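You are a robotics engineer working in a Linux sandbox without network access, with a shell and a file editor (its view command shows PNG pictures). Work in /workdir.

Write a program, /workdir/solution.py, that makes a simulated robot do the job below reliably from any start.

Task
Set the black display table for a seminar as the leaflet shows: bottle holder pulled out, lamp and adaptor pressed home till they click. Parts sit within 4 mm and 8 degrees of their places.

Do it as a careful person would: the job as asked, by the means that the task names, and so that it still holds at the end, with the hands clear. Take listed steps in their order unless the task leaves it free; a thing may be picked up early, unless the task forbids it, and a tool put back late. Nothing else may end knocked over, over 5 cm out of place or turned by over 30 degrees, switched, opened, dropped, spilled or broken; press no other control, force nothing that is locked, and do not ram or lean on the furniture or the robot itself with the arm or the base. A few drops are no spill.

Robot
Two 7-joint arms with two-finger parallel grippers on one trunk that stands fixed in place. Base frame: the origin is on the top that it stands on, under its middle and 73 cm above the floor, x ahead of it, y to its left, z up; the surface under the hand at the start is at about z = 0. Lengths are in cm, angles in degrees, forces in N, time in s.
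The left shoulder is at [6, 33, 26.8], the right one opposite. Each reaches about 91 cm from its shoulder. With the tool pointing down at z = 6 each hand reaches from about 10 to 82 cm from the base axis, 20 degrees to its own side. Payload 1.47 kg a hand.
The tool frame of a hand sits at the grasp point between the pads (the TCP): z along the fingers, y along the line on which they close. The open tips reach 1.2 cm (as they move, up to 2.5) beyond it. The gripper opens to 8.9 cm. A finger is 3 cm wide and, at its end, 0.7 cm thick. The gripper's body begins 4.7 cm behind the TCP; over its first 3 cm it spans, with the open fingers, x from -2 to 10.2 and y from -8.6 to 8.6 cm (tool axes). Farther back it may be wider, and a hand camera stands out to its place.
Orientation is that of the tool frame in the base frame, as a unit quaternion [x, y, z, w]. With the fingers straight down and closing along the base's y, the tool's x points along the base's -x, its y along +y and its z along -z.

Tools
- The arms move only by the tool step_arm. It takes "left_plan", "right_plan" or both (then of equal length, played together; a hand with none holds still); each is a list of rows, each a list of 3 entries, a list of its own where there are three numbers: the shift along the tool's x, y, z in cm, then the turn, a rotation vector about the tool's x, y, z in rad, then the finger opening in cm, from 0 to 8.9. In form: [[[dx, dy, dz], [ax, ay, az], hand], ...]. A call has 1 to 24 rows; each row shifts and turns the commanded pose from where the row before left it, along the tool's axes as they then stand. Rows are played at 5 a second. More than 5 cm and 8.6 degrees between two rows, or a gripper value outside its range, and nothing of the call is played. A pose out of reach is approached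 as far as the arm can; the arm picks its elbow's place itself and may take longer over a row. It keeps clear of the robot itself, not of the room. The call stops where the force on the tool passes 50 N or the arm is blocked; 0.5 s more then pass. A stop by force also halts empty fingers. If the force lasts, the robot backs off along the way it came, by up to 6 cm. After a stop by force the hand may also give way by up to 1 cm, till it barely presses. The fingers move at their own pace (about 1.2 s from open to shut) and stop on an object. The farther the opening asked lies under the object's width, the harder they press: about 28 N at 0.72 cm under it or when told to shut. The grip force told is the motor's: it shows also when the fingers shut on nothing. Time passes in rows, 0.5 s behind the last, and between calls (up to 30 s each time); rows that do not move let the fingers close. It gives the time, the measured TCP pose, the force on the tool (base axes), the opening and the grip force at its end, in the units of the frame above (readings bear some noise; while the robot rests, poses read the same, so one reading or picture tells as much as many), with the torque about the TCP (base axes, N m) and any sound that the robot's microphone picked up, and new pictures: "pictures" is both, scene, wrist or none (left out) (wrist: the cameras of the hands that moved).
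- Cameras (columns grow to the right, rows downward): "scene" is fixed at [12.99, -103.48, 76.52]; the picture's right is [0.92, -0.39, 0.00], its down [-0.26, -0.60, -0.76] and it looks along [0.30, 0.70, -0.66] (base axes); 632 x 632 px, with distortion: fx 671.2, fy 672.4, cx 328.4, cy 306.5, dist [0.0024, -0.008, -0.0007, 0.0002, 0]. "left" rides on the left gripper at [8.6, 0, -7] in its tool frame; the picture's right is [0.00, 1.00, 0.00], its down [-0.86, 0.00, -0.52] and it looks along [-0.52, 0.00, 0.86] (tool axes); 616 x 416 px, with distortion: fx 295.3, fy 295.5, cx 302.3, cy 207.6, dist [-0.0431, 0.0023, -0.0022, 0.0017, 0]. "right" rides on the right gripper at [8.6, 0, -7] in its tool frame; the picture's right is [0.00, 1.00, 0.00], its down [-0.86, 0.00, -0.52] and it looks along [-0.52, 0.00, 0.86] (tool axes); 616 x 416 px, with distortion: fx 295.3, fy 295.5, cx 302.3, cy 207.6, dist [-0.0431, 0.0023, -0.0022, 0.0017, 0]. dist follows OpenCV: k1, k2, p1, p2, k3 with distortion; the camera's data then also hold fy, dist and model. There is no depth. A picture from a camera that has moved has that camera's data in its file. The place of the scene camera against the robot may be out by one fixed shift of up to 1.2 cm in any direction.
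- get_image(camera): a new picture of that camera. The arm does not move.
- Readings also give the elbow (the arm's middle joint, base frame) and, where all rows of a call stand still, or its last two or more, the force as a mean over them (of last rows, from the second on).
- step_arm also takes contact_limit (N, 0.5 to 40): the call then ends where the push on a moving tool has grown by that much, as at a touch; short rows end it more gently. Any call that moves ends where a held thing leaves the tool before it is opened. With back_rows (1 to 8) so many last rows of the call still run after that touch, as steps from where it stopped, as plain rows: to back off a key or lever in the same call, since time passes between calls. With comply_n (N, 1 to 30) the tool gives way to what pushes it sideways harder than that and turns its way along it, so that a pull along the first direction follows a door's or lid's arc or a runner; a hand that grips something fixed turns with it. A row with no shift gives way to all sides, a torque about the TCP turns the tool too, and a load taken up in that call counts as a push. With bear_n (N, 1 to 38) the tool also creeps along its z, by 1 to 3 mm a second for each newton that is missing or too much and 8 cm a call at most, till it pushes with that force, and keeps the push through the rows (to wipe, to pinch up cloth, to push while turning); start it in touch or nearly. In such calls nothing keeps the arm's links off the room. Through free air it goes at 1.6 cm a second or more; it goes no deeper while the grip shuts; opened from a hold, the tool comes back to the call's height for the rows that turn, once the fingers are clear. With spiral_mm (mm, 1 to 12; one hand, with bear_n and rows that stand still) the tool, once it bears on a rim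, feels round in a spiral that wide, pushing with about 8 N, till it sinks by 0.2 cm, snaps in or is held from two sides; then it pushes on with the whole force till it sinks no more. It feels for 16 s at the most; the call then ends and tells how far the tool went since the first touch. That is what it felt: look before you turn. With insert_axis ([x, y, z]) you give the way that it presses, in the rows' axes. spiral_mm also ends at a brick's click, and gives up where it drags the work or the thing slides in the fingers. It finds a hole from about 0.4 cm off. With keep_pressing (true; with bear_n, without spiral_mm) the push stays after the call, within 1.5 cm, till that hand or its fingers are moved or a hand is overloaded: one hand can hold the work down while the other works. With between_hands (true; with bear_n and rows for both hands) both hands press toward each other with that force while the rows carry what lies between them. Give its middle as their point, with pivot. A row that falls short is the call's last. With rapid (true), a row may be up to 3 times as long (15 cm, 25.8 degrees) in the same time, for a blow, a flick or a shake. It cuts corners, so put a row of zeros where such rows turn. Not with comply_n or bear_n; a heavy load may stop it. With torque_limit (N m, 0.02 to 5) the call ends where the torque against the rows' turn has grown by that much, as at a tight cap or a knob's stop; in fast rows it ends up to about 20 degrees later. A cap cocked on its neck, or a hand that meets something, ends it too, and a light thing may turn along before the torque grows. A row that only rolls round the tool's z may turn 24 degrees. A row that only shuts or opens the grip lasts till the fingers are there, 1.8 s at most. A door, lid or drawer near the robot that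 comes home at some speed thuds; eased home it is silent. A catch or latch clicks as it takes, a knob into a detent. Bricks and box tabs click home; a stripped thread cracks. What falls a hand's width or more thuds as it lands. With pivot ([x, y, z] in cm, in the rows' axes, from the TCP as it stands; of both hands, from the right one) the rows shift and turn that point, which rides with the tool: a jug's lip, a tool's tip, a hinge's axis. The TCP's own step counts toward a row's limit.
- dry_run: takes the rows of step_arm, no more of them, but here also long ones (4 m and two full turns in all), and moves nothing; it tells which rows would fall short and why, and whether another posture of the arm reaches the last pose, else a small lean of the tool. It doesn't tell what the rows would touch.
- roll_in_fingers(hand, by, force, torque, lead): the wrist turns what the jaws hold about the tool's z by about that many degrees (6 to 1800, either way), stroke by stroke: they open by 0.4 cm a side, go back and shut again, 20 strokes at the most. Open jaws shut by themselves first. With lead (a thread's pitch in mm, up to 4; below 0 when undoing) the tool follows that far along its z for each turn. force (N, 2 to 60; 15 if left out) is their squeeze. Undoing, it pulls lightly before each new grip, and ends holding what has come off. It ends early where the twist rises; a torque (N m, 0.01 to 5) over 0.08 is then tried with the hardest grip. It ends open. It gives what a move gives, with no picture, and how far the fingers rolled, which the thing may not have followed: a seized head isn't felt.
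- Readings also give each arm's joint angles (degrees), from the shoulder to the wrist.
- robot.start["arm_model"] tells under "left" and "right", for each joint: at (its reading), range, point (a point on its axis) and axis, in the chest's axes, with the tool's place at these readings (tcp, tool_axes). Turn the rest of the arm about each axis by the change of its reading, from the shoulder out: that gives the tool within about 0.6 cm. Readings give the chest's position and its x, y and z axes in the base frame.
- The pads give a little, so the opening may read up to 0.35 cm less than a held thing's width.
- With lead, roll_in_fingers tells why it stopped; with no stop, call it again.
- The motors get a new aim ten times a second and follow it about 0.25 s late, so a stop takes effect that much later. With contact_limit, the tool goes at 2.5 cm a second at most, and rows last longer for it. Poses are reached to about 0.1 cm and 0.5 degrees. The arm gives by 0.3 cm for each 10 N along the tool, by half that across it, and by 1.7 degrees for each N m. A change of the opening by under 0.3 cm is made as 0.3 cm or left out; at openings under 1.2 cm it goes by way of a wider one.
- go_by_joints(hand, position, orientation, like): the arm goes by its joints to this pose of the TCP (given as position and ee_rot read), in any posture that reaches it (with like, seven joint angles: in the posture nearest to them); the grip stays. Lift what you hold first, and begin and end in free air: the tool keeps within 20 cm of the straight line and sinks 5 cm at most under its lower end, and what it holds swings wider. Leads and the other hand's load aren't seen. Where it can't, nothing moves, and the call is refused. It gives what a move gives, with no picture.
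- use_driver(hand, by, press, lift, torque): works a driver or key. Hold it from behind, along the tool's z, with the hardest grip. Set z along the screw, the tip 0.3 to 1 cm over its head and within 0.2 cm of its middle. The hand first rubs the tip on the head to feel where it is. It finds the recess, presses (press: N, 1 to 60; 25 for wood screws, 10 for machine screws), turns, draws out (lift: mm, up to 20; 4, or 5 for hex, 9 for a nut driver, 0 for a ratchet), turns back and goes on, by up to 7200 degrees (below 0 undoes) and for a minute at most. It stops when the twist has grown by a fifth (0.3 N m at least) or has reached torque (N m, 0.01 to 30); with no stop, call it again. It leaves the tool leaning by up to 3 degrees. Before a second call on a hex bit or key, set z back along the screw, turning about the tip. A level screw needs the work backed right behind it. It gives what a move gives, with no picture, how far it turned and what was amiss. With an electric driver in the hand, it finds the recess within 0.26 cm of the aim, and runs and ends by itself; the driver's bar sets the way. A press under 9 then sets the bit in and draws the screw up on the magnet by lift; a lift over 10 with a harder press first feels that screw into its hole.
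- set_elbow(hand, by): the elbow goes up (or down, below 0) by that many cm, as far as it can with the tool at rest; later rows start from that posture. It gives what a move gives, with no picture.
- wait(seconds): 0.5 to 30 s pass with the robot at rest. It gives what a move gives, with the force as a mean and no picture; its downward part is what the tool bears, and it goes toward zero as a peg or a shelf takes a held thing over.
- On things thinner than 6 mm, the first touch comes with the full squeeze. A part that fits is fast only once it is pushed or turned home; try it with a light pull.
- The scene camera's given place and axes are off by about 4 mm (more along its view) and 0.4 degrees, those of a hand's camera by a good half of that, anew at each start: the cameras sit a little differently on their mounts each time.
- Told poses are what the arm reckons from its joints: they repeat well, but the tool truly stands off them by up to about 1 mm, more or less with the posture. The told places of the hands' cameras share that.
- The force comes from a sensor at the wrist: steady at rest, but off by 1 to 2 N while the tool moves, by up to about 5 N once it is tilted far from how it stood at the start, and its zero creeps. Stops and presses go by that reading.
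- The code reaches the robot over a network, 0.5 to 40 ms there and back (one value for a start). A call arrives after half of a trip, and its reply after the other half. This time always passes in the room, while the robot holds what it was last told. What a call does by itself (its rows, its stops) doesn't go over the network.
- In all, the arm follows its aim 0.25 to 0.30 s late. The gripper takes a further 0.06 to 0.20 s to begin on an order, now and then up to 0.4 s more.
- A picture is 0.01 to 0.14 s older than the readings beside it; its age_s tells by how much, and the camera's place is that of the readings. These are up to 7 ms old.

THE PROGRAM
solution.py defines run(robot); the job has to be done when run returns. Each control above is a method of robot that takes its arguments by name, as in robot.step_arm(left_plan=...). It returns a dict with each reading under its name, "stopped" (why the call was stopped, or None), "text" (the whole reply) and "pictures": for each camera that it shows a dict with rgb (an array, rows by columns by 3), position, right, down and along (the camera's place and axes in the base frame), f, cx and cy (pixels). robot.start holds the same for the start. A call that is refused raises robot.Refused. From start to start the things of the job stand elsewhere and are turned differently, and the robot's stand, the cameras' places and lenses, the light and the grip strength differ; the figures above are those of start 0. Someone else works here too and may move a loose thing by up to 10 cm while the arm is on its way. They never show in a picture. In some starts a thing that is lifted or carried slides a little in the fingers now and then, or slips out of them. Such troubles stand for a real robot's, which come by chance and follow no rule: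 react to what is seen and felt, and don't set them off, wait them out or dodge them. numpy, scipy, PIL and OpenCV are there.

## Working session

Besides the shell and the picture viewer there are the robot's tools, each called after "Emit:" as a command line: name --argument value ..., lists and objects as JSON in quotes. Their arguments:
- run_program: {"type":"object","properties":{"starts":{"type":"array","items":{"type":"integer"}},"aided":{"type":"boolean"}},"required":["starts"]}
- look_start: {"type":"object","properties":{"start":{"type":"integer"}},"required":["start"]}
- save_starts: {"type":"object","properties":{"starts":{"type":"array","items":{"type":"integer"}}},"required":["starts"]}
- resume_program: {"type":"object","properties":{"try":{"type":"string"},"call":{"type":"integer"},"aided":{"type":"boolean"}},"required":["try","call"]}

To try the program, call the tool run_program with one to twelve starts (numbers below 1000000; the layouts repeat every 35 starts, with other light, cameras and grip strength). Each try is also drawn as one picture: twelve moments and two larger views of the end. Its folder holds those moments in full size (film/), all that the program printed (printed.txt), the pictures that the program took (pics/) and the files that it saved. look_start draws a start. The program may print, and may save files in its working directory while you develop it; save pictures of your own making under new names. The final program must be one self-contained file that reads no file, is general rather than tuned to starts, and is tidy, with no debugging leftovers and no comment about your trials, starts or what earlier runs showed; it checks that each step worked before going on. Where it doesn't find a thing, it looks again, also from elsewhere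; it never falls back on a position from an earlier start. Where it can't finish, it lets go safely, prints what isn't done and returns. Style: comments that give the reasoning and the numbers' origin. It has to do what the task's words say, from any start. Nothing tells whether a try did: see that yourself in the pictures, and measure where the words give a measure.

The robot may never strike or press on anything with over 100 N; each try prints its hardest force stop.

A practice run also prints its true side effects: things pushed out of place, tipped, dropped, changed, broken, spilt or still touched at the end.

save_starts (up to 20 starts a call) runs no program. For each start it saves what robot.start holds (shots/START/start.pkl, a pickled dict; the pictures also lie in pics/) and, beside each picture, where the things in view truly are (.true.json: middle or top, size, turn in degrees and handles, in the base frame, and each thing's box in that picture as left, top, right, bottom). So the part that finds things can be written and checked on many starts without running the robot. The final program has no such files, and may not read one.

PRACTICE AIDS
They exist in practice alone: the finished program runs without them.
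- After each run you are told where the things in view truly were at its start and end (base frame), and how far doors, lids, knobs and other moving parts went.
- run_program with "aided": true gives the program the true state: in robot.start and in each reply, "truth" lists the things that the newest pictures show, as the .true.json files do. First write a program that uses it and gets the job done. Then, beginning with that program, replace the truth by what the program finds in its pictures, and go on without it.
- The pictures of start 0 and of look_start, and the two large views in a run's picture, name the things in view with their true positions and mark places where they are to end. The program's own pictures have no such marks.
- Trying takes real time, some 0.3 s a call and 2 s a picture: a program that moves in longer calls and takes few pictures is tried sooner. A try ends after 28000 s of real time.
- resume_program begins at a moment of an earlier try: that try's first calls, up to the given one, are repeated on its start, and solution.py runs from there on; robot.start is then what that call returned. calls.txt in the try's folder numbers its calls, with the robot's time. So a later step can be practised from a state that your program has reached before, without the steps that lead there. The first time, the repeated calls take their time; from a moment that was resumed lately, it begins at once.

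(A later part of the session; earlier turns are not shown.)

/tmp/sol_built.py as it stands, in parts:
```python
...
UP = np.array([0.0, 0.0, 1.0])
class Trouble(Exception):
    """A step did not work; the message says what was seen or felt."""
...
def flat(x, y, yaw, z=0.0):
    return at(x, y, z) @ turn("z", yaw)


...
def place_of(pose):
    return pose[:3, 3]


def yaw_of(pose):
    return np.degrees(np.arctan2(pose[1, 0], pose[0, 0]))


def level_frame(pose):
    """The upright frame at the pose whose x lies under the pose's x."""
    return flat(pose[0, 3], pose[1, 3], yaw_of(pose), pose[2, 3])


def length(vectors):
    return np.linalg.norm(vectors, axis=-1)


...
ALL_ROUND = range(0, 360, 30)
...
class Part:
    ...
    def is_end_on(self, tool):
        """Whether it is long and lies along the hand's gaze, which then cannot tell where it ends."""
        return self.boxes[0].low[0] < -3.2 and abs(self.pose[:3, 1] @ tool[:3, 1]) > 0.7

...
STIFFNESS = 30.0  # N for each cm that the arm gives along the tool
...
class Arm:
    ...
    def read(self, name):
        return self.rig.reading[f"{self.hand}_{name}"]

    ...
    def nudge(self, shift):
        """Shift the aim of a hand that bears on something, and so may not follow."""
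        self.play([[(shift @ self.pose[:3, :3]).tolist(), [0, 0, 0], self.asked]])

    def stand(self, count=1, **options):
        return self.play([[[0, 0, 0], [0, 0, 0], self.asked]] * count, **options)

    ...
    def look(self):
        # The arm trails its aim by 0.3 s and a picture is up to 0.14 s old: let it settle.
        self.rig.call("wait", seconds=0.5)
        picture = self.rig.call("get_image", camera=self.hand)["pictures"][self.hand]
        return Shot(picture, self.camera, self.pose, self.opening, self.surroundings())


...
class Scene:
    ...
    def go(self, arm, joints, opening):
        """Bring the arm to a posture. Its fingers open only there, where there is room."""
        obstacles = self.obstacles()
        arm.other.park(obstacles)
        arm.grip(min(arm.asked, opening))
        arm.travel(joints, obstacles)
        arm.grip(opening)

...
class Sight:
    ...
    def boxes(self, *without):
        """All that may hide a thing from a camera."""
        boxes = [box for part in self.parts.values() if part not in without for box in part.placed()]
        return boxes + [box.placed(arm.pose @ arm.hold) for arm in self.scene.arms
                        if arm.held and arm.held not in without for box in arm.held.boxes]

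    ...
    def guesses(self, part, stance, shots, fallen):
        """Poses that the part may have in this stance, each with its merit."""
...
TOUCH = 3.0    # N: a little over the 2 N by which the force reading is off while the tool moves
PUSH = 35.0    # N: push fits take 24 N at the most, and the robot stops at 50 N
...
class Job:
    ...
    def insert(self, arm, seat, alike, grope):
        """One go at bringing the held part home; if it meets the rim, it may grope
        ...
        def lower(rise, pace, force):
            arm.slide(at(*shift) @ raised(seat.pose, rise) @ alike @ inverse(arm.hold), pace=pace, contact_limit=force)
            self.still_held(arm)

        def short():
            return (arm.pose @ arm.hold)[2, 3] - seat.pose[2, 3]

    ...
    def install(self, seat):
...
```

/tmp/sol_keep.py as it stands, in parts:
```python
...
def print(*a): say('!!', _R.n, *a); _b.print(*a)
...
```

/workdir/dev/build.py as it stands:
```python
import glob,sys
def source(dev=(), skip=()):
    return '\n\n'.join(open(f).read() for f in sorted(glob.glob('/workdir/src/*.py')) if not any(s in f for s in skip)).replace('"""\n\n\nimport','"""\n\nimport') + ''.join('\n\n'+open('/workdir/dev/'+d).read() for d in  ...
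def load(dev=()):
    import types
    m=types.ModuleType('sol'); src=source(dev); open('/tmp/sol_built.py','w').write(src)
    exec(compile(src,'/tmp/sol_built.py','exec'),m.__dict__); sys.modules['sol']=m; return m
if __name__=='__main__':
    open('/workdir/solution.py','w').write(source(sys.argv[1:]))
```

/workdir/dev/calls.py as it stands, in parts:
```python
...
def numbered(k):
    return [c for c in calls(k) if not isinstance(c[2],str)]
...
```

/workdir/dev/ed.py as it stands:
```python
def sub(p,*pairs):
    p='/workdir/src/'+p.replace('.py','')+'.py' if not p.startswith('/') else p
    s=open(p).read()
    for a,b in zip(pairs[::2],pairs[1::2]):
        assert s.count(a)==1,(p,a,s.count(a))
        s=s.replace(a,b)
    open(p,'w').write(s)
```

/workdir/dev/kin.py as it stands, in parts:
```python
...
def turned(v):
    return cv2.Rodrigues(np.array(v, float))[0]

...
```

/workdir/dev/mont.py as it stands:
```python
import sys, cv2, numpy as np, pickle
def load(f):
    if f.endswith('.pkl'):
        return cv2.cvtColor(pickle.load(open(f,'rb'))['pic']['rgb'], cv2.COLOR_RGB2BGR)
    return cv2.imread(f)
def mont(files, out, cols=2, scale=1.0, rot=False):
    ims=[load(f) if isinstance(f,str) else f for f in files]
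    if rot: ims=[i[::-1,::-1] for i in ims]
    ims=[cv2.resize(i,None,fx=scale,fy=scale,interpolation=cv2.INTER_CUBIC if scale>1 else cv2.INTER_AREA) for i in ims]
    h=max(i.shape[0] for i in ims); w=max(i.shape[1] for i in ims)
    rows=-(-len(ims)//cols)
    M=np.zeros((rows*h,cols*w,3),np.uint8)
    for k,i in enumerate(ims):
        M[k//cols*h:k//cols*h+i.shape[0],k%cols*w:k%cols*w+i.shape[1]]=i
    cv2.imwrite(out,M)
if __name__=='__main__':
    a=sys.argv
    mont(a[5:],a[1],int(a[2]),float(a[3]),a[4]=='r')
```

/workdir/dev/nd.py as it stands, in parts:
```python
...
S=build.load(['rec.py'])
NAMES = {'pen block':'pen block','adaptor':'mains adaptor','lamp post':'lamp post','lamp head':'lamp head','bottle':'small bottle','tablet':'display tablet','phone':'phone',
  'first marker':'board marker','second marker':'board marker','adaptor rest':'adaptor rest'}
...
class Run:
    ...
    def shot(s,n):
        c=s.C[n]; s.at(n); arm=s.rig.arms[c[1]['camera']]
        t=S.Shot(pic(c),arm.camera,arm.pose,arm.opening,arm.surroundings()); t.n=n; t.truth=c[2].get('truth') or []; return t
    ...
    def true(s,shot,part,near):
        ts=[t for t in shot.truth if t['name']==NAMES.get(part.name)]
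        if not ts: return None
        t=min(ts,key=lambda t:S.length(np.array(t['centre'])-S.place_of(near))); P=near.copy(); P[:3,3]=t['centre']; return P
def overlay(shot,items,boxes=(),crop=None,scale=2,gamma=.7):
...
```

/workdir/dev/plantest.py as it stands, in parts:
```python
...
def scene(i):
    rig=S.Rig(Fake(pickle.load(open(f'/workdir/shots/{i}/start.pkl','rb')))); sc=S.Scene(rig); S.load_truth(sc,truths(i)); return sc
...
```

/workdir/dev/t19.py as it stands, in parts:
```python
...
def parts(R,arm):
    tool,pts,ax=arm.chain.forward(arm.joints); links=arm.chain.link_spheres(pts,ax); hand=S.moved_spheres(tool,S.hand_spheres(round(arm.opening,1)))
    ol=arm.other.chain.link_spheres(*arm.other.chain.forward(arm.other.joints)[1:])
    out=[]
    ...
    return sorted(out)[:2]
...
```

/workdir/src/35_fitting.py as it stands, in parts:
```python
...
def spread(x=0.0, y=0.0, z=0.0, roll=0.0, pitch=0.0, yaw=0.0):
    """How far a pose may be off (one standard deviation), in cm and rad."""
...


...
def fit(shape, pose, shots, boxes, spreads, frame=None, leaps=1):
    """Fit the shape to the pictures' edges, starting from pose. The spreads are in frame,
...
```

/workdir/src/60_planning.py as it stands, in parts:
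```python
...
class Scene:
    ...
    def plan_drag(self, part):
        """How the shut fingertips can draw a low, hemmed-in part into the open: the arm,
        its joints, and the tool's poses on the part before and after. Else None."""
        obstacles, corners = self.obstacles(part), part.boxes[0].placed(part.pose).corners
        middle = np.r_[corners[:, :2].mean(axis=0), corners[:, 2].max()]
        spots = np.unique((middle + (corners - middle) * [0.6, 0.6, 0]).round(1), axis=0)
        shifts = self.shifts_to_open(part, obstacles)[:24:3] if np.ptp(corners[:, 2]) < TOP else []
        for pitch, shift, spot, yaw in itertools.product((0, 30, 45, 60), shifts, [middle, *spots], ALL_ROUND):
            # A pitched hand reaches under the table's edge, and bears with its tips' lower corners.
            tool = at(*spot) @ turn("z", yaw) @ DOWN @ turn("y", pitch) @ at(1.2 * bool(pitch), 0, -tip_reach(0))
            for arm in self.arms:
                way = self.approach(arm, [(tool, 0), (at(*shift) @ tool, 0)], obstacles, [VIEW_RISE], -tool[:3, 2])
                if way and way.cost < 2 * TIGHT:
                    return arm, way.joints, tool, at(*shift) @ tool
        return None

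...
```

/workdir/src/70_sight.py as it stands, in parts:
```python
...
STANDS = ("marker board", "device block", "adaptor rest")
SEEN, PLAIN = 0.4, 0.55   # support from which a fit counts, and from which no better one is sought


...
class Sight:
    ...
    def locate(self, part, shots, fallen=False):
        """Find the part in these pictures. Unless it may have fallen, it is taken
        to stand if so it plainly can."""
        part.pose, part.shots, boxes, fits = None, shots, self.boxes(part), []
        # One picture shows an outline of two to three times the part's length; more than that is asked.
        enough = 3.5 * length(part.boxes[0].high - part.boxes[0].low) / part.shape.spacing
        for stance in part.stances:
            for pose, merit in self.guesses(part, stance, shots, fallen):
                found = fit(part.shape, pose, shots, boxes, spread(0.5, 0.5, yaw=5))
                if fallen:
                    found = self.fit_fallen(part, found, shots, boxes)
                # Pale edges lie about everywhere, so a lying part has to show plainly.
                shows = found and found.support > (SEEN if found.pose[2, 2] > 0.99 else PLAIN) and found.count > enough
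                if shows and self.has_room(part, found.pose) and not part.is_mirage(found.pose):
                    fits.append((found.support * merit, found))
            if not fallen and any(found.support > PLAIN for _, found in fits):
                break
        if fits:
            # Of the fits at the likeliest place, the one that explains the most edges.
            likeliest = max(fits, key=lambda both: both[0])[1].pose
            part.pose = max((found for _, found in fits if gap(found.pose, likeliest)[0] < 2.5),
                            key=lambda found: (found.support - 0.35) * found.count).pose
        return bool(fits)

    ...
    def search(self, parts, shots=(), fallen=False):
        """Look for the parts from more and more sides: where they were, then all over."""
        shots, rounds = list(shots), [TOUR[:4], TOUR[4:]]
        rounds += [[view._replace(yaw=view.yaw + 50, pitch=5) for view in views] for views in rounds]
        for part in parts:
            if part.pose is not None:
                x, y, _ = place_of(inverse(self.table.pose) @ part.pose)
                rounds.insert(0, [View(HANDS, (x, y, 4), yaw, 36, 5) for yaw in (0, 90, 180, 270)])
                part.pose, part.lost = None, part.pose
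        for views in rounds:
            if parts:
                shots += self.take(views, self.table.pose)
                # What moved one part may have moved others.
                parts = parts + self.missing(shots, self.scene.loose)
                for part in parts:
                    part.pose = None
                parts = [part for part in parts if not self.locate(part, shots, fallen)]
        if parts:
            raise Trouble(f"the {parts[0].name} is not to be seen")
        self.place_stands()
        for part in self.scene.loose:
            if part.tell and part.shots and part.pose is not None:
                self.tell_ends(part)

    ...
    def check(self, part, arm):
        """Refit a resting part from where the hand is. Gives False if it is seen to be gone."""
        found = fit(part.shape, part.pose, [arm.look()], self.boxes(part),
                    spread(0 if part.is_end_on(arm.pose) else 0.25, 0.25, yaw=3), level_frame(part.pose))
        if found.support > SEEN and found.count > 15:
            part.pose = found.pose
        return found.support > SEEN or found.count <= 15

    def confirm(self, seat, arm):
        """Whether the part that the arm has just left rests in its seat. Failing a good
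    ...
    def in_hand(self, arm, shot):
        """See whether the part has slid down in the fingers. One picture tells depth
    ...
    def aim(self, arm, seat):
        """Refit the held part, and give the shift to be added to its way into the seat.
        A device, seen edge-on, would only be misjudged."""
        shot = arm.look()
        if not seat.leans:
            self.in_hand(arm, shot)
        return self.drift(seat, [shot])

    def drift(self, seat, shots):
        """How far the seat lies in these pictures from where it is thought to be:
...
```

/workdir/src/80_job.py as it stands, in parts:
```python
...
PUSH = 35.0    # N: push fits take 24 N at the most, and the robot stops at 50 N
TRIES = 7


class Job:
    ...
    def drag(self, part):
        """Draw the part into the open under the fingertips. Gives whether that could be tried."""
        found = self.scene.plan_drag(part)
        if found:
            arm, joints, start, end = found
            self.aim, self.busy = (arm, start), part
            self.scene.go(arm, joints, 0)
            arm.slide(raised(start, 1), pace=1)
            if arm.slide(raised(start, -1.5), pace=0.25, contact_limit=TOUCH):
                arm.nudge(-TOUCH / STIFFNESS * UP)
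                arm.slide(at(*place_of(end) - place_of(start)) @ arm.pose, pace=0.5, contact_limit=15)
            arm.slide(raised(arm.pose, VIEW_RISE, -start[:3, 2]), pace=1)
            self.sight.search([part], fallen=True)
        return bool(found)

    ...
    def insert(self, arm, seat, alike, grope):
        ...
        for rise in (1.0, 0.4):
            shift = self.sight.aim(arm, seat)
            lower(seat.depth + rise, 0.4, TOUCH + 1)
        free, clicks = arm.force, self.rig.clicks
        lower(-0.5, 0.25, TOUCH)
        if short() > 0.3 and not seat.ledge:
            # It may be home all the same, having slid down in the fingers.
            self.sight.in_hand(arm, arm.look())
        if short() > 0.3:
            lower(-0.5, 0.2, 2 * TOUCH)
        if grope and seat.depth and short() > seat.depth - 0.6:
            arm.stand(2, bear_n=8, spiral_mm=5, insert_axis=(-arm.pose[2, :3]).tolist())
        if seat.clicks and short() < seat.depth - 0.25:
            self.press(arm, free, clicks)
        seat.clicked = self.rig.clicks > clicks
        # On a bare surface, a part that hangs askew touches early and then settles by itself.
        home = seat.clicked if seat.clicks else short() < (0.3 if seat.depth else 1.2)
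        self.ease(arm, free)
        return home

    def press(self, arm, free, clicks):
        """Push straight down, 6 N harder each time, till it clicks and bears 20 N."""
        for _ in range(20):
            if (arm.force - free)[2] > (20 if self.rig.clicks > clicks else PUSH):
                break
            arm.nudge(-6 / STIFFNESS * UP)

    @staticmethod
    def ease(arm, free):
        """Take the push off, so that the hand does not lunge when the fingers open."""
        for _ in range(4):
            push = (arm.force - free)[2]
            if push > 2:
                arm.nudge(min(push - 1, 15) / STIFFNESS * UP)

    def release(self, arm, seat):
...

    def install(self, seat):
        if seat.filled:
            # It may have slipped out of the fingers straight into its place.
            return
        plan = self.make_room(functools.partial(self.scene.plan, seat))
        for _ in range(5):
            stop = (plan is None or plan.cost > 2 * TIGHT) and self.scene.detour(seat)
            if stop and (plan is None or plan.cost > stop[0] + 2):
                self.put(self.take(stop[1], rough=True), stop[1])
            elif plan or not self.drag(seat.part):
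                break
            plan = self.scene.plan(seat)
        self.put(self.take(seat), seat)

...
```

```bash
cd /workdir/dev; export OMP_NUM_THREADS=1 OPENBLAS_NUM_THREADS=1; head -16 ../runs/032_start362/log.txt | cut -c1-150; cat ../src/35_fitting.py; cat > /tmp/p362.py <<'E'
import sys; sys.path.insert(0,'/workdir/dev')
from nd import *
R=Run('032_start362'); note=R.notes[0]
for n,p in note['poses'].items(): R.sc.parts[n].pose=p
shots=[R.shot(n) for n in R.pics if n<=57]
part=R.sc.parts['phone']; part.pose=None
t=[t for s in shots for t in s.truth if t['name']=='phone'][0]; print(t)
T=S.flat(*t['centre'][:2],t['yaw'],t['centre'][2]); boxes=R.si.boxes(part)
print('true fit',S.fit(part.shape,T,shots,boxes,S.spread(.5,.5,yaw=5))[1:])
for st in part.stances:
    for pose,merit in R.si.guesses(part,st,shots,False):
        f=S.fit(part.shape,pose,shots,boxes,S.spread(.5,.5,yaw=5)); print(np.round(st.turned[2,:3]),S.place_of(pose),round(S.yaw_of(pose)),'m%.2f'%merit,S.place_of(f.pose),f[1:])
ims=[overlay(s,[(part.shape,T,(0,255,0))],boxes,crop=(t['centre'],90),scale=2,gamma=1) for s in shots[:6]]
cv2.imwrite('/tmp/a.png',np.vstack([np.hstack(ims[:3]),np.hstack(ims[3:6])]))
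E
python3 /tmp/p362.py
```

```text
  57 locate tablet 10 ([11.6, -31.8, 8.1], 'up', [0.0, 0.0, 1.0]) err [-0.01, -0.06, -0.0] yaw 0.0 tilt 0
  57 locate phone 10 ([-2.4, 45.7, 1.6], 'up', [-0.0, -1.0, 0.0]) err [-15.34, 81.97, -6.6] yaw -15.3 tilt 0
  57 locate bottle 10 ([-5.8, 4.6, 8.3], 'up', [0.0, 0.0, 1.0]) err [0.0, 0.03, 0.0] yaw 0.0 tilt 0
  57 locate first marker 10 ([15.9, 36.8, 7.1], 'up', [-0.0, 0.0, 1.0]) err [-0.08, -0.12, 0.0] yaw 0.0 tilt 0
  57 locate second marker 10 ([18.1, 42.4, 7.1], 'up', [-0.0, 0.0, 1.0]) err [-0.05, -0.12, 0.0] yaw 0.0 tilt 0
  57 locate lamp post 10 ([24.3, 33.3, 9.7], 'up', [-0.0, 0.0, 1.0]) err [-0.0, -0.05, 0.0] yaw 12.8 tilt 0
  57 locate pen block 10 ([-18.3, -1.3, 2.2], 'up', [0.0, 0.0, 1.0]) err [0.01, 0.01, 0.0] yaw 0.3 tilt 0
  57 locate lamp head 10 ([-13.9, -21.6, 1.0], 'up', [0.0, 0.0, 1.0]) err [-0.07, -0.06, -0.0] yaw -0.4 tilt 0
  57 locate adaptor 10 ([-14.1, 16.2, 3.0], 'up', [0.0, 0.0, 1.0]) err [-0.0, -0.01, -0.05] yaw -0.4 tilt 0
  57 ends pen block 61.33 61.0
  57 ends adaptor 11.63 -168.0
  68 ends lamp head 24.65 25.0
  68 ends tablet 17.04 17.0
  104 ends phone -88.31 17.0
  104 locate adaptor rest 10 ([-5.8, -5.6, 1.3], 'up', [0.0, 0.0, 1.0]) err [-0.06, 0.01, -0.05] yaw 0.2 tilt 0
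== pen block 104 183.7 cpu 32.43
# ---------------------------------------------------------------------------
# Finding shapes in pictures, and fitting them to the edges there
# ---------------------------------------------------------------------------

# support is the share of the shape's visible lines that lie on edges of the right
# colour, and count how many points of them are visible.
Fit = collections.namedtuple("Fit", "pose support count")
Trace = collections.namedtuple("Trace", "shot points pixels across paints slopes")


def spread(x=0.0, y=0.0, z=0.0, roll=0.0, pitch=0.0, yaw=0.0):
    """How far a pose may be off (one standard deviation), in cm and rad."""
    return np.maximum([x, y, z, *np.radians([roll, pitch, yaw])], 1e-5)


def traces(shape, pose, shots, boxes):
    """The shape's lines in each of the pictures that shows some."""
    for shot in shots:
        lines = shot.lines(shape, pose, boxes)
        if len(lines) > 3:
            points, (pixels, across) = carry(pose, lines.points), shot.draw(lines, pose)
            yield Trace(shot, points, pixels, across, lines.paints, shot.slopes(points, across))


def lever(trace, frame):
    """Pixels across each line for each cm and rad by which it moves in that frame."""
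    local, slopes = carry(inverse(frame), trace.points), trace.slopes @ frame[:3, :3]
    return np.hstack([slopes, np.cross(local, slopes)])


def nearest_edges(trace, reach):
    """The offsets and weights of the edges within reach cm, or 2 pixels, of the lines."""
    pixels = np.ceil(max(2.0, reach * np.median(length(trace.slopes))))
    return trace.shot.edges(trace.pixels, trace.across, trace.paints, pixels)


def robust_step(levers, offsets, weights, moved, spreads, wider=()):
    """The least squares step onto the edges, with outliers given less and less say.
    The scales are in pixels."""
    step = np.zeros(len(moved))
    for scale in (*wider, 3.0, 1.5, 1.0, 0.7, 0.7):
        weighted = levers.T * (weights / (1 + ((offsets - levers @ step) / scale) ** 2))
        step = np.linalg.solve(weighted @ levers + np.diag(spreads ** -2), weighted @ offsets - moved / spreads ** 2)
    return step


def best_leap(seen, frame, spreads):
    """Of many motions within the spreads, the one that puts most lines on edges.
    This keeps a fit from settling on the nearest edge when that is the wrong one."""
    motions = np.random.default_rng(0).standard_normal((1500, 6)) * np.linspace(0, 1.3, 1500)[:, None] ** 0.3
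    merit, count = np.zeros(len(motions)), 0
    for trace in seen:
        shifts = (motions * spreads) @ lever(trace, frame).T
        reach = np.ceil(min(40.0, np.percentile(np.abs(shifts), 99) + 2))
        strength = step_up(trace.shot.edge_strength(trace.pixels, trace.across, trace.paints, reach)[1], 0.015, 0.15)
        blur = 1.5 + reach / 10
        strength = np.pad(cv2.GaussianBlur(strength.astype(np.float32), (31, 1), blur), ((0, 0), (1, 1)))
        columns = np.clip(np.round(2 * (shifts + reach)).astype(int) + 1, 0, strength.shape[1] - 1)
        merit += strength[np.arange(len(strength)), columns].sum(axis=1)
        count += len(strength)
    return motions[np.argmax(merit / max(count, 1) - 0.002 * (motions ** 2).sum(axis=1))] * spreads


def fit(shape, pose, shots, boxes, spreads, frame=None, leaps=1):
    """Fit the shape to the pictures' edges, starting from pose. The spreads are in frame,
    else along the base's axes at the shape's middle. The boxes hide what is behind them."""
    frame = at(*carry(pose, shape.middle)) if frame is None else frame
    moved, start = np.zeros(6), inverse(frame) @ pose
    for stage, reach in enumerate([None] * leaps + [0.3, 0.15, 0.1]):
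        here = frame @ twist(moved)
        seen = list(traces(shape, here @ start, shots, boxes))
        if not seen:
            return Fit(pose, 0.0, 0)
        pivot = at(*place_of(here) - place_of(frame)) @ frame
        if reach is None:
            moved += best_leap(seen, pivot, spreads / 2 ** stage)
        else:
            offsets, weights = np.hstack([nearest_edges(trace, reach) for trace in seen])
            levers = np.vstack([lever(trace, pivot) for trace in seen])
            step = robust_step(levers, offsets, weights, moved, spreads)
            moved += step
    # An edge counts if it lies within a pixel and a half, or within a millimetre.
    near = np.abs(offsets - levers @ step) < np.maximum(1.5, 0.1 * length(levers[:, :3]))
    painted = np.concatenate([paint_inside(trace) for trace in seen])
    return Fit(frame @ twist(moved) @ start, float((weights * near * painted).mean()), len(weights))


def paint_inside(trace):
    """How well the colour just inside each line matches; 1 where it has no colour."""
    match = np.ones(len(trace.points))
    for paint in set(trace.paints) - {"", "light", "dark"}:
        rows = trace.paints == paint
        match[rows] = pick(trace.shot.painted(paint), (trace.pixels - 2.5 * trace.across)[rows])
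    return 0.3 + 0.7 * match


def edges_alone(trace, shape, pose, boxes):
    """The lines' offsets and weights by a wide fit to the trace's picture alone."""
    found = fit(shape, pose, [trace.shot], boxes, spread(1, 1, yaw=1.5), leaps=3)
    pixels = trace.shot.project(carry(found.pose @ inverse(pose), trace.points))
    return ((pixels - trace.pixels) * trace.across).sum(axis=1), np.full(len(pixels), step_up(found.support, 0.5, 0.9))


def calibrate(shape, pose, shots, boxes):
    """Fit the cameras' mounts and the place of a shape that stands level, together.
    Seen from all sides, an error of the one cannot pass for an error of the other."""
    cameras = list(dict.fromkeys(shot.camera for shot in shots))
    spreads = np.concatenate([spread(1, 1, yaw=2)] + [spread(0.3, 0.3, 0.3, 0.4, 0.4, 0.4)] * len(cameras))
    moved, start = np.zeros(len(spreads)), pose
    # A mount's error counts double between opposite views, and the nearest edge may then be
    # the wrong one. So the first step goes by where each picture alone shows the shape.
    for reach in (None, 0.3, 0.2, 0.15, 0.1):
        levers, edges = [], []
        for trace in traces(shape, pose, shots, boxes):
            levers.append(np.hstack([lever(trace, pose)] + [
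                -lever(trace, trace.shot.pose) * (camera is trace.shot.camera) for camera in cameras]))
            edges.append(nearest_edges(trace, reach) if reach else edges_alone(trace, shape, pose, boxes))
        moved += robust_step(np.vstack(levers), *np.hstack(edges), moved, spreads, [] if reach else [30, 10, 5])
        pose = start @ twist(moved[:6])
        for camera, error in zip(cameras, moved[6:].reshape(-1, 6)):
            camera.error = twist(error)
    return pose


def agreement(paint, points, shots, boxes):
    """How well the pictures that show each point agree that it has this colour."""
    votes, views = np.zeros(len(points)), np.zeros(len(points))
    for shot in shots:
        seen = shot.sees(points, boxes)
        if seen.any():
            votes[seen] += pick(shot.painted(paint), shot.project(points[seen]))
            views += seen
    # A place that few pictures show says little either way.
    return (votes + 0.1) / (views + 0.5)


def stencil(corners, cell):
    """Weights that give the mean inside a level outline less the mean just around it."""
    half = int(length(corners[:, :2]).max() / cell) + 5
    inside = np.zeros((2 * half + 1, 2 * half + 1), np.uint8)
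    cv2.fillConvexPoly(inside, np.round((corners[:, 1::-1] / cell + half) * 16).astype(np.int32), 1, shift=4)
    around = cv2.dilate(inside, np.ones((9, 9), np.uint8)) - inside
    return inside / inside.sum() - around / around.sum()


def sightings(faces, yaws, area, level, shots, boxes):
    """The likeliest level poses, at that height and within the Box area, for a thing with
    these faces; each with its merit, 0 to 1. The pictures are laid over each other at the height of each face:
    there alone they agree on that face's colour, and its outline is sought in that."""
    cell = max(0.25, min(np.ptp(face.corners[:, :2], axis=0).min() for face in faces) / 20)
    grid = np.stack(np.meshgrid(*(np.arange(area.low[i], area.high[i], cell) for i in (0, 1)), level,
                                indexing="ij"), axis=-1)[:, :, 0]
    merits = 0
    for face in faces:
        points = carry(area.pose, grid.reshape(-1, 3)) + face.corners[0, 2] * UP
        agreed = agreement(face.paint, points, shots, boxes).reshape(grid.shape[:2])
        merits += np.array([cv2.filter2D(agreed, -1, stencil(carry(turn("z", yaw), face.corners), cell))
                            for yaw in yaws]) / len(faces)
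    merit, turned, found = merits.max(axis=0), merits.argmax(axis=0), []
    while len(found) < 4 and merit.max() > 0.25:
        best = np.unravel_index(merit.argmax(), merit.shape)
        found.append((area.pose @ flat(*grid[best][:2], yaws[turned[best]], level), merit[best]))
        merit[length(grid - grid[best]) < 2.5] = 0
    return found
{'name': 'phone', 'centre': [42.6, -58.3, 8.2], 'size': [6.8, 0.8, 14.0], 'yaw': 17.0, 'tilt': 0, 'foot_top_z': [1.2, 15.2]}
true fit (0.9896746111960061, 177)
[0. 0. 1.] [ 42.58 -58.51   8.2 ] 20 m0.45 [ 42.57 -58.4    8.2 ] (0.9896872570622439, 177)
[0. 0. 1.] [ 41.84 -56.01   8.2 ] 10 m0.29 [ 42.2  -57.66   8.2 ] (0.7793756625675535, 154)
[0. 1. 0.] [ 44.81 -65.32   1.6 ] 105 m0.31 [ 44.44 -65.39   1.6 ] (0.29014625931082944, 246)
[0. 1. 0.] [ 44.84 -65.31   1.6 ] -75 m0.31 [ 44.47 -65.38   1.6 ] (0.28859357537347297, 247)
[0. 1. 0.] [ 47.16 -64.32   1.6 ] -67 m0.27 [ 47.02 -63.87   1.6 ] (0.3079876526288252, 222)
[0. 1. 0.] [ 47.13 -64.33   1.6 ] 113 m0.27 [ 47.02 -63.86   1.6 ] (0.31866700515092816, 224)
[ 0. -1.  0.] [31.18 26.15  1.6 ] 178 m0.41 [30.71 26.57  1.6 ] (0.39745020584926727, 551)
[ 0. -1.  0.] [31.18 26.12  1.6 ] -2 m0.41 [30.72 26.54  1.6 ] (0.3998270918842922, 551)
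[ 0. -1.  0.] [27.49 22.47  1.6 ] 96 m0.40 [27.29 23.67  1.6 ] (0.5478471935095807, 620)
[ 0. -1.  0.] [27.46 22.46  1.6 ] -84 m0.40 [27.26 23.67  1.6 ] (0.5507861785741105, 619)
[ 0. -1.  0.] [24.14 25.82  1.6 ] 0 m0.37 [24.43 27.06  1.6 ] (0.4055183155848079, 568)
[ 0. -1.  0.] [24.14 25.85  1.6 ] 180 m0.37 [24.43 27.1   1.6 ] (0.4080736176210897, 567)
[ 0. -1.  0.] [ 45.14 -65.32   1.6 ] -72 m0.35 [ 44.29 -65.47   1.6 ] (0.28790250022880615, 248)
[ 0. -1.  0.] [ 45.17 -65.31   1.6 ] 108 m0.35 [ 44.31 -65.47   1.6 ] (0.29527676025032995, 250)
```

```bash
cd /workdir/dev; export OMP_NUM_THREADS=1 OPENBLAS_NUM_THREADS=1; cat > devy.py <<'E'
from nd import *
import re
rows=[]
for d in sorted(glob.glob('/workdir/runs/0[23][0-9]_*')):
    try: log=open(d+'/log.txt').read()
    except: continue
    if 'JUDGE' not in log: continue
    C=numbered(d)
    hs=[t for c in C if isinstance(c[2],dict) for t in c[2].get('truth') or [] if t['name']=='display table bottle holder']
    y0=hs[0]['centre'][1]-18.35
    part=None
    for l in log.split('\n'):
        if l.startswith('== '): part=l.split()[1]
        if part not in('phone','tablet'): continue
        m=re.match(r'\s+plan \w+ (\w+) .*tilt ([\d.]+)',l)
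        if m: hand,tilt=m[1],float(m[2])
        m=re.match(r'\s+shift (\[.*?\]) (\S+) err (\[.*?\])',l)
        if m: sh=eval(m[1]); he=eval(m[3])
        m=re.match(r'\s+(\d+) insert True off (\[.*\])',l)
        if m: off=eval(m[2]); ni=int(m[1])
        m=re.match(r'\s+(\d+) confirm \w+ True \S+ off (\S+) \S+ err (\[.*?\])',l)
        if m:
            n=int(m[1]); ce=eval(m[3])
            tr=lambda n:[t for c in C[:n+1] for t in c[2].get('truth') or [] if t['name']==NAMES[part]][-1]['centre']
            ty={'phone':-18.43,'tablet':-1.49}[part]
            rows.append((d[-12:],part,hand[0],tilt,sh[1],off[1],he[0],tr(ni)[1]-y0-ty,tr(n)[1]-y0-ty,ce[1]))
for p in('tablet','phone'):
    A=np.array([r[3:] for r in rows if r[1]==p and abs(r[8])<1]); print(p,len(A),'cols tilt shift off holderr y_in y_end conferr'); print(' mean',A.mean(0),'sd',A.std(0))
    print(' end - shift: mean %.2f sd %.2f'%((A[:,5]-A[:,1]).mean(),(A[:,5]-A[:,1]).std()))
    for r in rows:
        if r[1]==p and abs(r[8])>.22: print('  ',r[:3],np.array(r[3:]))
E
python3 devy.py; python3 - <<'E'
import glob,json,collections
c=collections.Counter()
for f in glob.glob('/workdir/shots/*/pics/*.true.json')+glob.glob('/workdir/shots/*/*.true.json'):
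    j=json.load(open(f)); 
    for t in (j if isinstance(j,list) else j.get('things',[])):
        if t.get('tilt',0)>3: c[t['name']]+=1
print(c)
E
```

```text
tablet 45 cols tilt shift off holderr y_in y_end conferr
 mean [ 1.77  0.05  0.06  0.01  0.02  0.02 -0.02] sd [6.93 0.08 0.1  0.09 0.13 0.13 0.06]
 end - shift: mean -0.03 sd 0.09
   ('021_start189', 'tablet', 'r') [ 0.    0.09  0.16 -0.01  0.24  0.24  0.02]
   ('022_start205', 'tablet', 'r') [ 0.    0.03  0.11 -0.21  0.24  0.24 -0.03]
   ('024_start215', 'tablet', 'r') [  0.     0.04   0.09  30.72 -30.96 -30.96  30.91]
   ('026_start310', 'tablet', 'r') [ 0.    0.42  0.41 -0.26  0.44  0.44 -0.14]
   ('026_start310', 'tablet', 'l') [34.32  0.29  0.3   0.2   0.34  0.34 -0.19]
   ('027_start332', 'tablet', 'r') [ 0.   -0.04 -0.02  0.13 -0.26 -0.26 -0.02]
phone 44 cols tilt shift off holderr y_in y_end conferr
 mean [ 1.68 -0.03 -0.04  0.02 -0.1  -0.11  0.05] sd [6.99 0.09 0.1  0.06 0.1  0.11 0.05]
 end - shift: mean -0.08 sd 0.11
   ('024_start215', 'phone', 'l') [15.    0.04 -0.02 30.72 23.18 23.18 -0.04]
   ('024_start215', 'phone', 'r') [ 14.97   0.04  -0.23  30.72 -18.82 -18.72  -0.16]
   ('024_start216', 'phone', 'l') [12.56  0.04  0.    0.05  5.48  5.48 -0.11]
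   ('024_start216', 'phone', 'l') [17.75  0.04  0.01  0.05  5.68  5.68 -0.12]
   ('024_start216', 'phone', 'l') [ 2.46  0.04 -0.04  0.05  5.48  5.38  0.02]
   ('024_start216', 'phone', 'l') [ 2.67  0.04 -0.07  0.05  5.38  5.48 -0.01]
   ('024_start216', 'phone', 'l') [ 2.62  0.04 -0.03  0.05  5.48  5.38  0.01]
   ('024_start217', 'phone', 'l') [ 0.22  0.07 -0.07 -0.04  4.78  4.78  0.31]
   ('024_start217', 'phone', 'r') [ 30.07   0.07  -0.15  -0.04 -15.12 -15.12   0.12]
   ('032_start362', 'phone', 'r') [ 0.   -0.08 -0.1   0.03 -0.12 -0.42  0.01]
   ('032_start362', 'phone', 'r') [42.73 -0.31 -0.4   0.05 -0.42 -0.32  0.05]
   ('032_start371', 'phone', 'r') [ 0.   -0.09 -0.11  0.1  -0.22 -0.32  0.07]
Counter({'castor stem': 12, 'castor body': 12, 'mains adaptor': 3})
```

```bash
cd /workdir/dev; python3 - <<'E'
import glob,json,collections
for f in sorted(glob.glob('/workdir/shots/*/pics/*.true.json')+glob.glob('/workdir/shots/*/*.true.json')):
    j=json.load(open(f)); 
    for t in (j if isinstance(j,list) else j.get('things',[])):
        if t.get('tilt',0)>3 and 'adaptor' in t['name']: print(f,t)
E
awk '/^== adaptor/{f=1} /^== lamp post/{f=0} f' ../runs/032_start374/log.txt | cut -c1-160 | head -50
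```

```text
/workdir/shots/32/pics/000_left.true.json {'name': 'mains adaptor', 'centre': [24.7, -24.5, 1.5], 'size': [4.4, 3.0, 5.9], 'yaw': -148.0, 'tilt': 90, 'foot_top_z': [0.0, 3.0], 'box': [78, -15, 120, 0]}
/workdir/shots/32/pics/000_right.true.json {'name': 'mains adaptor', 'centre': [24.7, -24.5, 1.5], 'size': [4.4, 3.0, 5.9], 'yaw': -148.0, 'tilt': 90, 'foot_top_z': [0.0, 3.0], 'box': [580, 208, 625, 245]}
/workdir/shots/32/pics/000_scene.true.json {'name': 'mains adaptor', 'centre': [24.7, -24.5, 1.5], 'size': [4.4, 3.0, 5.9], 'yaw': -148.0, 'tilt': 90, 'foot_top_z': [0.0, 3.0], 'box': [304, 329, 328, 354]}
== adaptor 172 297.9 cpu 31.23
  plan adaptor left 2.2 width 4.4 tilt 15.0
  178 check adaptor True 0.79/76 err [-0.09, -0.09, -0.05] yaw -0.2 tilt 0
  181 check adaptor True 0.84/82 err [-0.13, -0.14, -0.05] yaw -0.2 tilt 0
  186 rest 0.60/87 moved [-0.05, 0.05, 0.01] ang 0.0 err [-0.17, 0.06, 0.1] yaw -0.5 tilt 0
   # 189 go_by_joints 319.1 heard: thud
   # 190 go_by_joints 319.7 stopped (left hand): the held thing left the tool; the commanded pose is now the measured one
!! 190 Trouble: the left arm did not arrive: stopped (left hand): the held thing left the tool; the commanded pose is now the measured one
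  LETGO adaptor True [14.45, 2.01, 18.38]
  210 locate adaptor 4 ([-19.7, 3.9, 1.5], 'up', [0.0, 1.0, -0.0]) err [-0.05, -0.0, -0.0] yaw 0.3 tilt 90
  210 ends adaptor -87.67 -88.0
== adaptor 210 344.5 cpu 42.22
  detour adaptor None
  dragplan left [-17.88, 5.42, 5.7] [-0.25, -0.43, -0.87] [8.0, 0.0, 0.0]
   # 216 step_arm 369.7 stopped in row 7 (left hand): TOUCH
  234 locate adaptor 3 ([-19.8, 3.9, 1.5], 'up', [0.0, 1.0, -0.0]) err [-0.0, 0.07, -0.0] yaw -0.4 tilt 90
  234 ends adaptor -87.39 -87.0
  DRAG adaptor True
  detour adaptor None
  dragplan left [-17.98, 5.52, 5.7] [-0.25, -0.43, -0.87] [8.0, 0.0, 0.0]
   # 239 step_arm 416.4 stopped in row 7 (left hand): TOUCH
  257 locate adaptor 3 ([-19.8, 3.9, 1.5], 'up', [0.0, 1.0, -0.0]) err [-0.04, 0.07, -0.0] yaw 0.0 tilt 90
  257 ends adaptor -86.99 -87.0
  DRAG adaptor True
  detour adaptor None
  dragplan left [-17.98, 5.52, 5.7] [-0.25, -0.43, -0.87] [8.0, 0.0, 0.0]
   # 262 step_arm 463.4 stopped in row 7 (left hand): TOUCH
  280 locate adaptor 3 ([-19.9, 3.9, 1.5], 'up', [0.0, 1.0, -0.0]) err [-0.02, -0.03, -0.0] yaw 0.2 tilt 90
  280 ends adaptor -86.76 -87.0
  DRAG adaptor True
  detour adaptor None
  dragplan left [-18.08, 5.52, 5.7] [-0.25, -0.43, -0.87] [8.0, 0.0, 0.0]
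   # 285 step_arm 510.0 stopped in row 7 (left hand): TOUCH
  303 locate adaptor 3 ([-19.9, 4.0, 1.5], 'up', [0.0, 1.0, -0.0]) err [-0.04, -0.01, -0.0] yaw 0.4 tilt 90
  303 ends adaptor -86.62 -87.0
  DRAG adaptor True
  detour adaptor None
  dragplan left [-18.08, 5.52, 5.7] [-0.25, -0.43, -0.87] [8.0, 0.0, 0.0]
   # 308 step_arm 556.7 stopped in row 8 (left hand): TOUCH
  326 locate adaptor 3 ([-20.0, 4.0, 1.5], 'up', [0.0, 1.0, -0.0]) err [-0.03, 0.0, -0.0] yaw -0.4 tilt 90
  326 ends adaptor -86.36 -86.0
  DRAG adaptor True
!! 326 Trouble: no hand gets at the adaptor
  339 locate adaptor 3 ([-20.0, 4.0, 1.5], 'up', [0.0, 1.0, -0.0]) err [-0.04, 0.0, -0.0] yaw -0.1 tilt 90
  339 ends adaptor -86.12 -86.0
== adaptor 339 604.4 cpu 100.73
  detour adaptor None
  dragplan left [-18.28, 5.52, 5.7] [-0.25, -0.43, -0.87] [8.0, 0.0, 0.0]
   # 344 step_arm 626.9 stopped in row 7 (left hand): TOUCH
  362 locate adaptor 3 ([-20.1, 4.0, 1.5], 'up', [0.0, 1.0, -0.0]) err [-0.01, 0.06, -0.0] yaw 0.2 tilt 90
```

```bash
cd /workdir/dev; cat > /tmp/e1.py <<'E'
import sys; sys.path.insert(0,'/workdir/dev')
from ed import sub
sub('80_job','''        if short() > 0.3:
            lower(-0.5, 0.2, 2 * TOUCH)
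        if grope and seat.depth and short() > seat.depth - 0.6:
            arm.stand(2, bear_n=8, spiral_mm=5, insert_axis=(-arm.pose[2, :3]).tolist())
        if seat.clicks and short() < seat.depth - 0.25:
            self.press(arm, free, clicks)
        seat.clicked = self.rig.clicks > clicks
        # On a bare surface, a part that hangs askew touches early and then settles by itself.
        home = seat.clicked if seat.clicks else short() < (0.3 if seat.depth else 1.2)
        self.ease(arm, free)
        return home

    def press(self, arm, free, clicks):
        """Push straight down, 6 N harder each time, till it clicks and bears 20 N."""
        for _ in range(20):
            if (arm.force - free)[2] > (20 if self.rig.clicks > clicks else PUSH):
                break
            arm.nudge(-6 / STIFFNESS * UP)

    @staticmethod
    def ease(arm, free):
        """Take the push off, so that the hand does not lunge when the fingers open."""
        for _ in range(4):
            push = (arm.force - free)[2]
            if push > 2:
                arm.nudge(min(push - 1, 15) / STIFFNESS * UP)
''','''        touched = short()
        if touched > 0.3:
            lower(-0.5, 0.2, 2 * TOUCH)
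        # A push fit that gave way between the two touches is in its hole, and groping would cock it.
        entry = 0.25 if seat.clicks and short() < touched - 0.25 else 0.6
        if grope and seat.depth and short() > seat.depth - entry:
            arm.stand(2, bear_n=8, spiral_mm=5, insert_axis=(-arm.pose[2, :3]).tolist())
        # A push fit is pressed 6 N harder each time, till it has clicked and bears 20 N.
        for _ in range(20 if seat.clicks and short() < seat.depth - 0.25 else 0):
            if short() > -OVERRUN and (arm.force - free)[2] < (20 if self.rig.clicks > clicks else PUSH):
                arm.nudge(-6 / STIFFNESS * UP)
        shortfall = short()
        self.ease(arm, free)
        seat.clicked = self.rig.clicks > clicks
        if shortfall < -OVERRUN and not seat.clicked:
            raise Trouble(f"the {seat.part.name} went past its place, or gave way in the fingers")
        # On a bare surface, a part that hangs askew touches early and then settles by itself.
        return seat.clicked if seat.clicks else shortfall < (0.3 if seat.depth else 1.2)

    @staticmethod
    def ease(arm, free):
        """Take the push off, so that the hand does not lunge when the fingers open.
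        Sideways the arm is twice as stiff."""
        for _ in range(7):
            push = arm.force - free
            if push[2] > 2 or length(push[:2]) > 4:
                arm.nudge(np.clip(push * [0.5, 0.5, 1] - UP, -15, 15) / STIFFNESS)
''',
'''TRIES = 7
''','''OVERRUN = 1.0  # cm: the hand gets no farther than this past a seat unless the part moves in the fingers
TRIES = 7
''',
'''            self.aim, self.busy = (arm, start), part
            self.scene.go(arm, joints, 0)
''','''            self.aim, self.busy = (arm, start), part
            # Should the part not follow, the next go is to be a different one.
            self.scene.blocked += [self.aim] * 2
            self.scene.go(arm, joints, 0)
''',
'''    def install(self, seat):
        if seat.filled:
''','''    def install(self, seat):
        for other in self.scene.seats.values():
            if other.clicks and other.filled:
                # A push fit holds its part truer than the camera sees it, and the lamp head goes by the post.
                other.part.pose = other.rest
        if seat.filled:
''')
sub('60_planning','''for pitch, shift, spot, yaw in itertools.product((0, 30, 45, 60), shifts, [middle, *spots], ALL_ROUND):''',
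'''for spot, pitch, shift, yaw in itertools.product([middle, *spots], (0, 30, 45, 60), shifts, ALL_ROUND):''')
sub('70_sight','''        # One picture shows an outline of two to three times the part's length; more than that is asked.
        enough = 3.5 * length(part.boxes[0].high - part.boxes[0].low) / part.shape.spacing
        for stance in part.stances:
''','''        # One picture shows an outline of two to three times the part's length; more than that is asked.
        enough = 3.5 * length(part.boxes[0].high - part.boxes[0].low) / part.shape.spacing
        for stance in part.stances if fallen or not part.is_thin else part.stances[:1]:
''',
'''        """Find the part in these pictures. Unless it may have fallen, it is taken
        to stand if so it plainly can."""''','''        """Find the part in these pictures. Unless it may have fallen, a thin part is in
        its stand, and any other is taken to stand if so it plainly can."""''',
'''if not self.locate(part, shots, fallen)]''','''if not self.locate(part, shots, fallen or views is rounds[-1])]''',
'''        A device, seen edge-on, would only be misjudged."""
        shot = arm.look()
        if not seat.leans:
            self.in_hand(arm, shot)
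        return self.drift(seat, [shot])
''','''        A device is seen edge-on, and would only be misjudged along its slot."""
        shot = arm.look()
        if seat.leans:
            across = seat.base.pose[:3, 0]
            return self.drift(seat, [shot]) @ across * across
        self.in_hand(arm, shot)
        return self.drift(seat, [shot])
''',
'''        """Refit a resting part from where the hand is. Gives False if it is seen to be gone."""
        found = fit(part.shape, part.pose, [arm.look()], self.boxes(part),
                    spread(0 if part.is_end_on(arm.pose) else 0.25, 0.25, yaw=3), level_frame(part.pose))
        if found.support > SEEN and found.count > 15:
            part.pose = found.pose
        return found.support > SEEN or found.count <= 15
''','''        """Refit a resting part from where the hand is. Gives False if it is seen to be gone.
        A dark part may show only faintly, but where one is gone next to nothing fits."""
        found = fit(part.shape, part.pose, [arm.look()], self.boxes(part),
                    spread(0 if part.is_end_on(arm.pose) else 0.25, 0.25, yaw=3), level_frame(part.pose))
        if found.support > SEEN and found.count > 15:
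            part.pose = found.pose
        return found.support > FAINT or found.count <= 15
''',
'''SEEN, PLAIN = 0.4, 0.55   # support from which a fit counts, and from which no better one is sought
''','''# A Fit's support: under which a thing is gone, from which it counts, and from which no better is sought.
FAINT, SEEN, PLAIN = 0.3, 0.4, 0.55
''')
E
python3 /tmp/e1.py; grep -n "0.25\]" ../src/70_sight.py; python3 touch.py 'adaptor' | cut -c1-100 | awk '{printf "%s | ", $0; if (NR%2==0) print ""}'
```

```text
184:        return [part for part, found in fits if found.count > 60 and found.support < 0.25]
020:102 T e-0.10 0.00(0,1) max1 side0 | 020:102 T e-0.05 1.27(1,0) 1.16(1,1) S0.55(0,0) max22 side1 | 
020:52 T e-0.04 1.24(1,1) 1.18(1,2) S0.59(1,2) max24 side1 | 020:88 T e-0.12 1.55(1,0) 1.33(1,1) S0.72(1,1) max25 side3 | 
021:188 T e-0.06 1.33(0,0) 1.23(0,2) S0.65(1,0) max23 side1 | 021:189 T e-0.08 1.32(1,0) 1.21(0,1) S0.65(1,0) max23 side2 | 
021:190 T e-0.07 1.38(1,0) 1.33(1,1) S0.62(1,1) max22 side1 | 021:191 T e0.10 1.68(2,1) 1.66(1,1) S1.08(2,3) max22 side3 | 
021:194 T e-0.02 1.57(0,-0) 1.18(0,1) S0.57(0,-0) max23 side3 | 021:196 T e-0.11 1.34(0,1) 1.33(1,1) S0.69(1,1) max26 side0 | 
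021:197 T e-0.18 1.60(1,-1) 1.58(1,-1) S0.61(0,0) max22 side2 | 021:198 T e-0.16 1.44(1,0) 1.36(1,1) S0.74(0,1) max25 side2 | 
021:199 T e-0.05 1.35(0,1) 1.25(1,1) S0.65(1,1) max24 side1 | 021:200 T e-0.06 1.53(1,-1) 1.19(1,1) S0.57(1,1) max21 side3 | 
021:202 T e-0.09 1.37(0,0) 1.26(0,1) S0.64(0,1) max25 side1 | 021:203 T e0.05 1.48(0,-1) 1.30(1,1) S0.54(1,0) max23 side1 | 
022:204 T e0.15 0.26(3,1) 0.00(3,1) max1 side3 | 022:204 T e0.32 1.72(1,0) 1.32(3,1) S0.68(1,2) max21 side3 | 
022:205 T e0.14 1.69(1,1) 1.69(1,2) S1.15(1,2) max23 side3 | 022:206 T e0.00 0.00(1,-3) max-3 side1 | 
022:206 T e-0.00 1.66(1,-0) 1.66(1,0) S0.97(1,0) max21 side4 | 022:209 T e0.02 0.00(3,3) max3 side3 | 
022:209 T e-0.07 1.35(0,0) 1.28(1,2) S0.67(1,-0) max22 side1 | 022:212 T e-0.12 0.00(2,1) max1 side2 | 
022:212 T e-0.11 1.34(0,1) 1.23(1,2) S0.68(1,1) max25 side0 | 022:214 T e-0.15 0.00(0,1) max1 side0 | 
022:214 T e-0.06 1.61(1,-0) 1.24(1,1) S0.66(0,1) max24 side1 | 024:215 F e0.48 -0.01(2,3) 0.00(2,3) max3 side2 | 
024:215 F e0.48 0.00(2,3) 0.00(2,3) max4 side2 | 024:215 F e0.48 0.01(2,3) 0.00(2,3) max4 side2 | 
024:215 T e0.01 0.00(1,-1) max-1 side1 | 024:215 F e0.51 0.01(2,4) 0.00(2,4) max5 side2 | 
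024:215 F e0.54 0.00(2,3) 0.00(2,3) max3 side2 | 024:215 F e0.53 0.01(2,4) 0.00(2,3) max5 side2 | 
024:215 T e-0.49 0.00(1,-1) max-1 side1 | 024:216 T e0.25 0.00(1,1) max1 side1 | 
024:216 T e-0.07 1.40(3,0) 1.27(4,3) S0.59(2,2) max22 side3 | 024:217 T e0.02 0.00(0,1) max1 side0 | 
024:217 T e-0.84 2.13(1,0) 2.14(1,0) S1.59(0,1) max34 side4 | 024:218 T e0.12 0.00(1,-2) max-2 side1 | 
024:218 T e-0.14 1.38(1,0) 1.24(1,1) S0.66(1,1) max25 side1 | 026:300 F e0.61 1.17(1,0) 1.15(0,0) S0.33(0,-2) max36 side1 | 
026:300 T e0.02 1.31(0,0) 1.28(1,0) S0.63(1,0) max20 side0 | 026:310 F e1.68 0.10(0,1) 0.08(0,1) S-0.04(0,8) max8 side0 | 
026:310 F e-1.90 3.59(0,1) 3.58(1,2) S3.06(0,2) max21 side1 | 026:310 F e-1.93 1.49(0,1) max37 side1 | 
026:310 T e0.90 0.03(1,3) 0.00(0,3) max3 side0 | 026:310 T e-0.44 1.86(1,1) 1.88(1,1) S0.69(1,2) max24 side6 | 
027:315 T e-0.04 1.36(0,-0) 1.24(1,0) S0.61(1,-1) max22 side1 | 027:316 T e-0.17 1.42(1,1) 1.32(1,2) S0.71(1,2) max26 side3 | 
027:317 T e-0.10 1.29(1,0) 1.31(0,1) S0.62(1,0) max23 side3 | 027:318 T e-0.04 1.45(0,-1) 1.23(1,2) S0.60(1,0) max24 side1 | 
027:325 T e-0.07 1.35(0,1) 1.22(2,2) S0.59(0,1) max23 side0 | 027:328 T e-0.08 1.30(0,1) 1.23(0,1) S0.65(0,0) max22 side3 | 
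027:332 T e0.01 1.32(0,0) 1.00(1,-4) max23 side4 | 027:335 T e-0.07 1.62(0,-0) 1.24(1,0) S0.53(0,1) max22 side1 | 
027:336 T e-0.11 1.37(0,0) 1.32(0,1) S0.70(1,0) max25 side2 | 027:342 T e-0.07 1.38(1,1) 1.26(0,0) S0.64(0,0) max24 side2 | 
032:351 T e-0.07 1.55(1,-0) 1.26(1,1) S0.65(1,1) max26 side3 | 032:353 T e-0.05 1.35(0,0) 1.25(1,2) S0.59(1,1) max21 side1 | 
032:358 T e-0.03 1.32(1,0) 1.32(3,1) S0.60(1,1) max22 side3 | 032:359 T e-0.07 1.32(0,0) 1.21(1,1) S0.62(0,-0) max22 side3 | 
032:361 T e-0.07 1.26(1,0) 1.17(1,1) S0.63(1,0) max24 side0 | 032:362 T e-0.07 1.29(0,1) 1.19(0,1) S0.61(1,1) max20 side0 | 
032:364 T e-0.03 1.30(1,0) 1.27(0,1) S0.59(1,1) max25 side2 | 032:369 T e-0.04 1.37(1,-0) 1.20(2,1) S0.62(2,1) max21 side3 | 
032:371 T e-0.12 1.34(1,0) 1.23(2,2) S0.70(2,1) max25 side3 | 032:374 T e0.01 0.00(2,1) max1 side2 | 
032:374 T e-0.08 1.31(2,1) 1.28(3,1) S0.66(2,2) max24 side4 | 032:377 T e-0.04 1.72(0,-0) 1.60(0,-1) S0.60(0,1) max23 side2 | 
032:382 T e0.05 0.00(2,-1) max-1 side2 | 032:382 T e-0.02 1.31(1,0) 1.24(1,1) S0.55(1,-0) max23 side1 | 
```

```bash
cd /workdir/dev; python3 - <<'E'
from ed import sub
sub('70_sight','FAINT, SEEN, PLAIN = 0.3, 0.4, 0.55','FAINT, SEEN, PLAIN = 0.25, 0.4, 0.55','found.count > 60 and found.support < 0.25]','found.count > 60 and found.support < FAINT]')
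E
cd ..; python3 dev/build.py rec.py spy.py; python3 -c "import ast;ast.parse(open('solution.py').read())"; grep -n "\.press\b" solution.py
```

```text
(no output)
```

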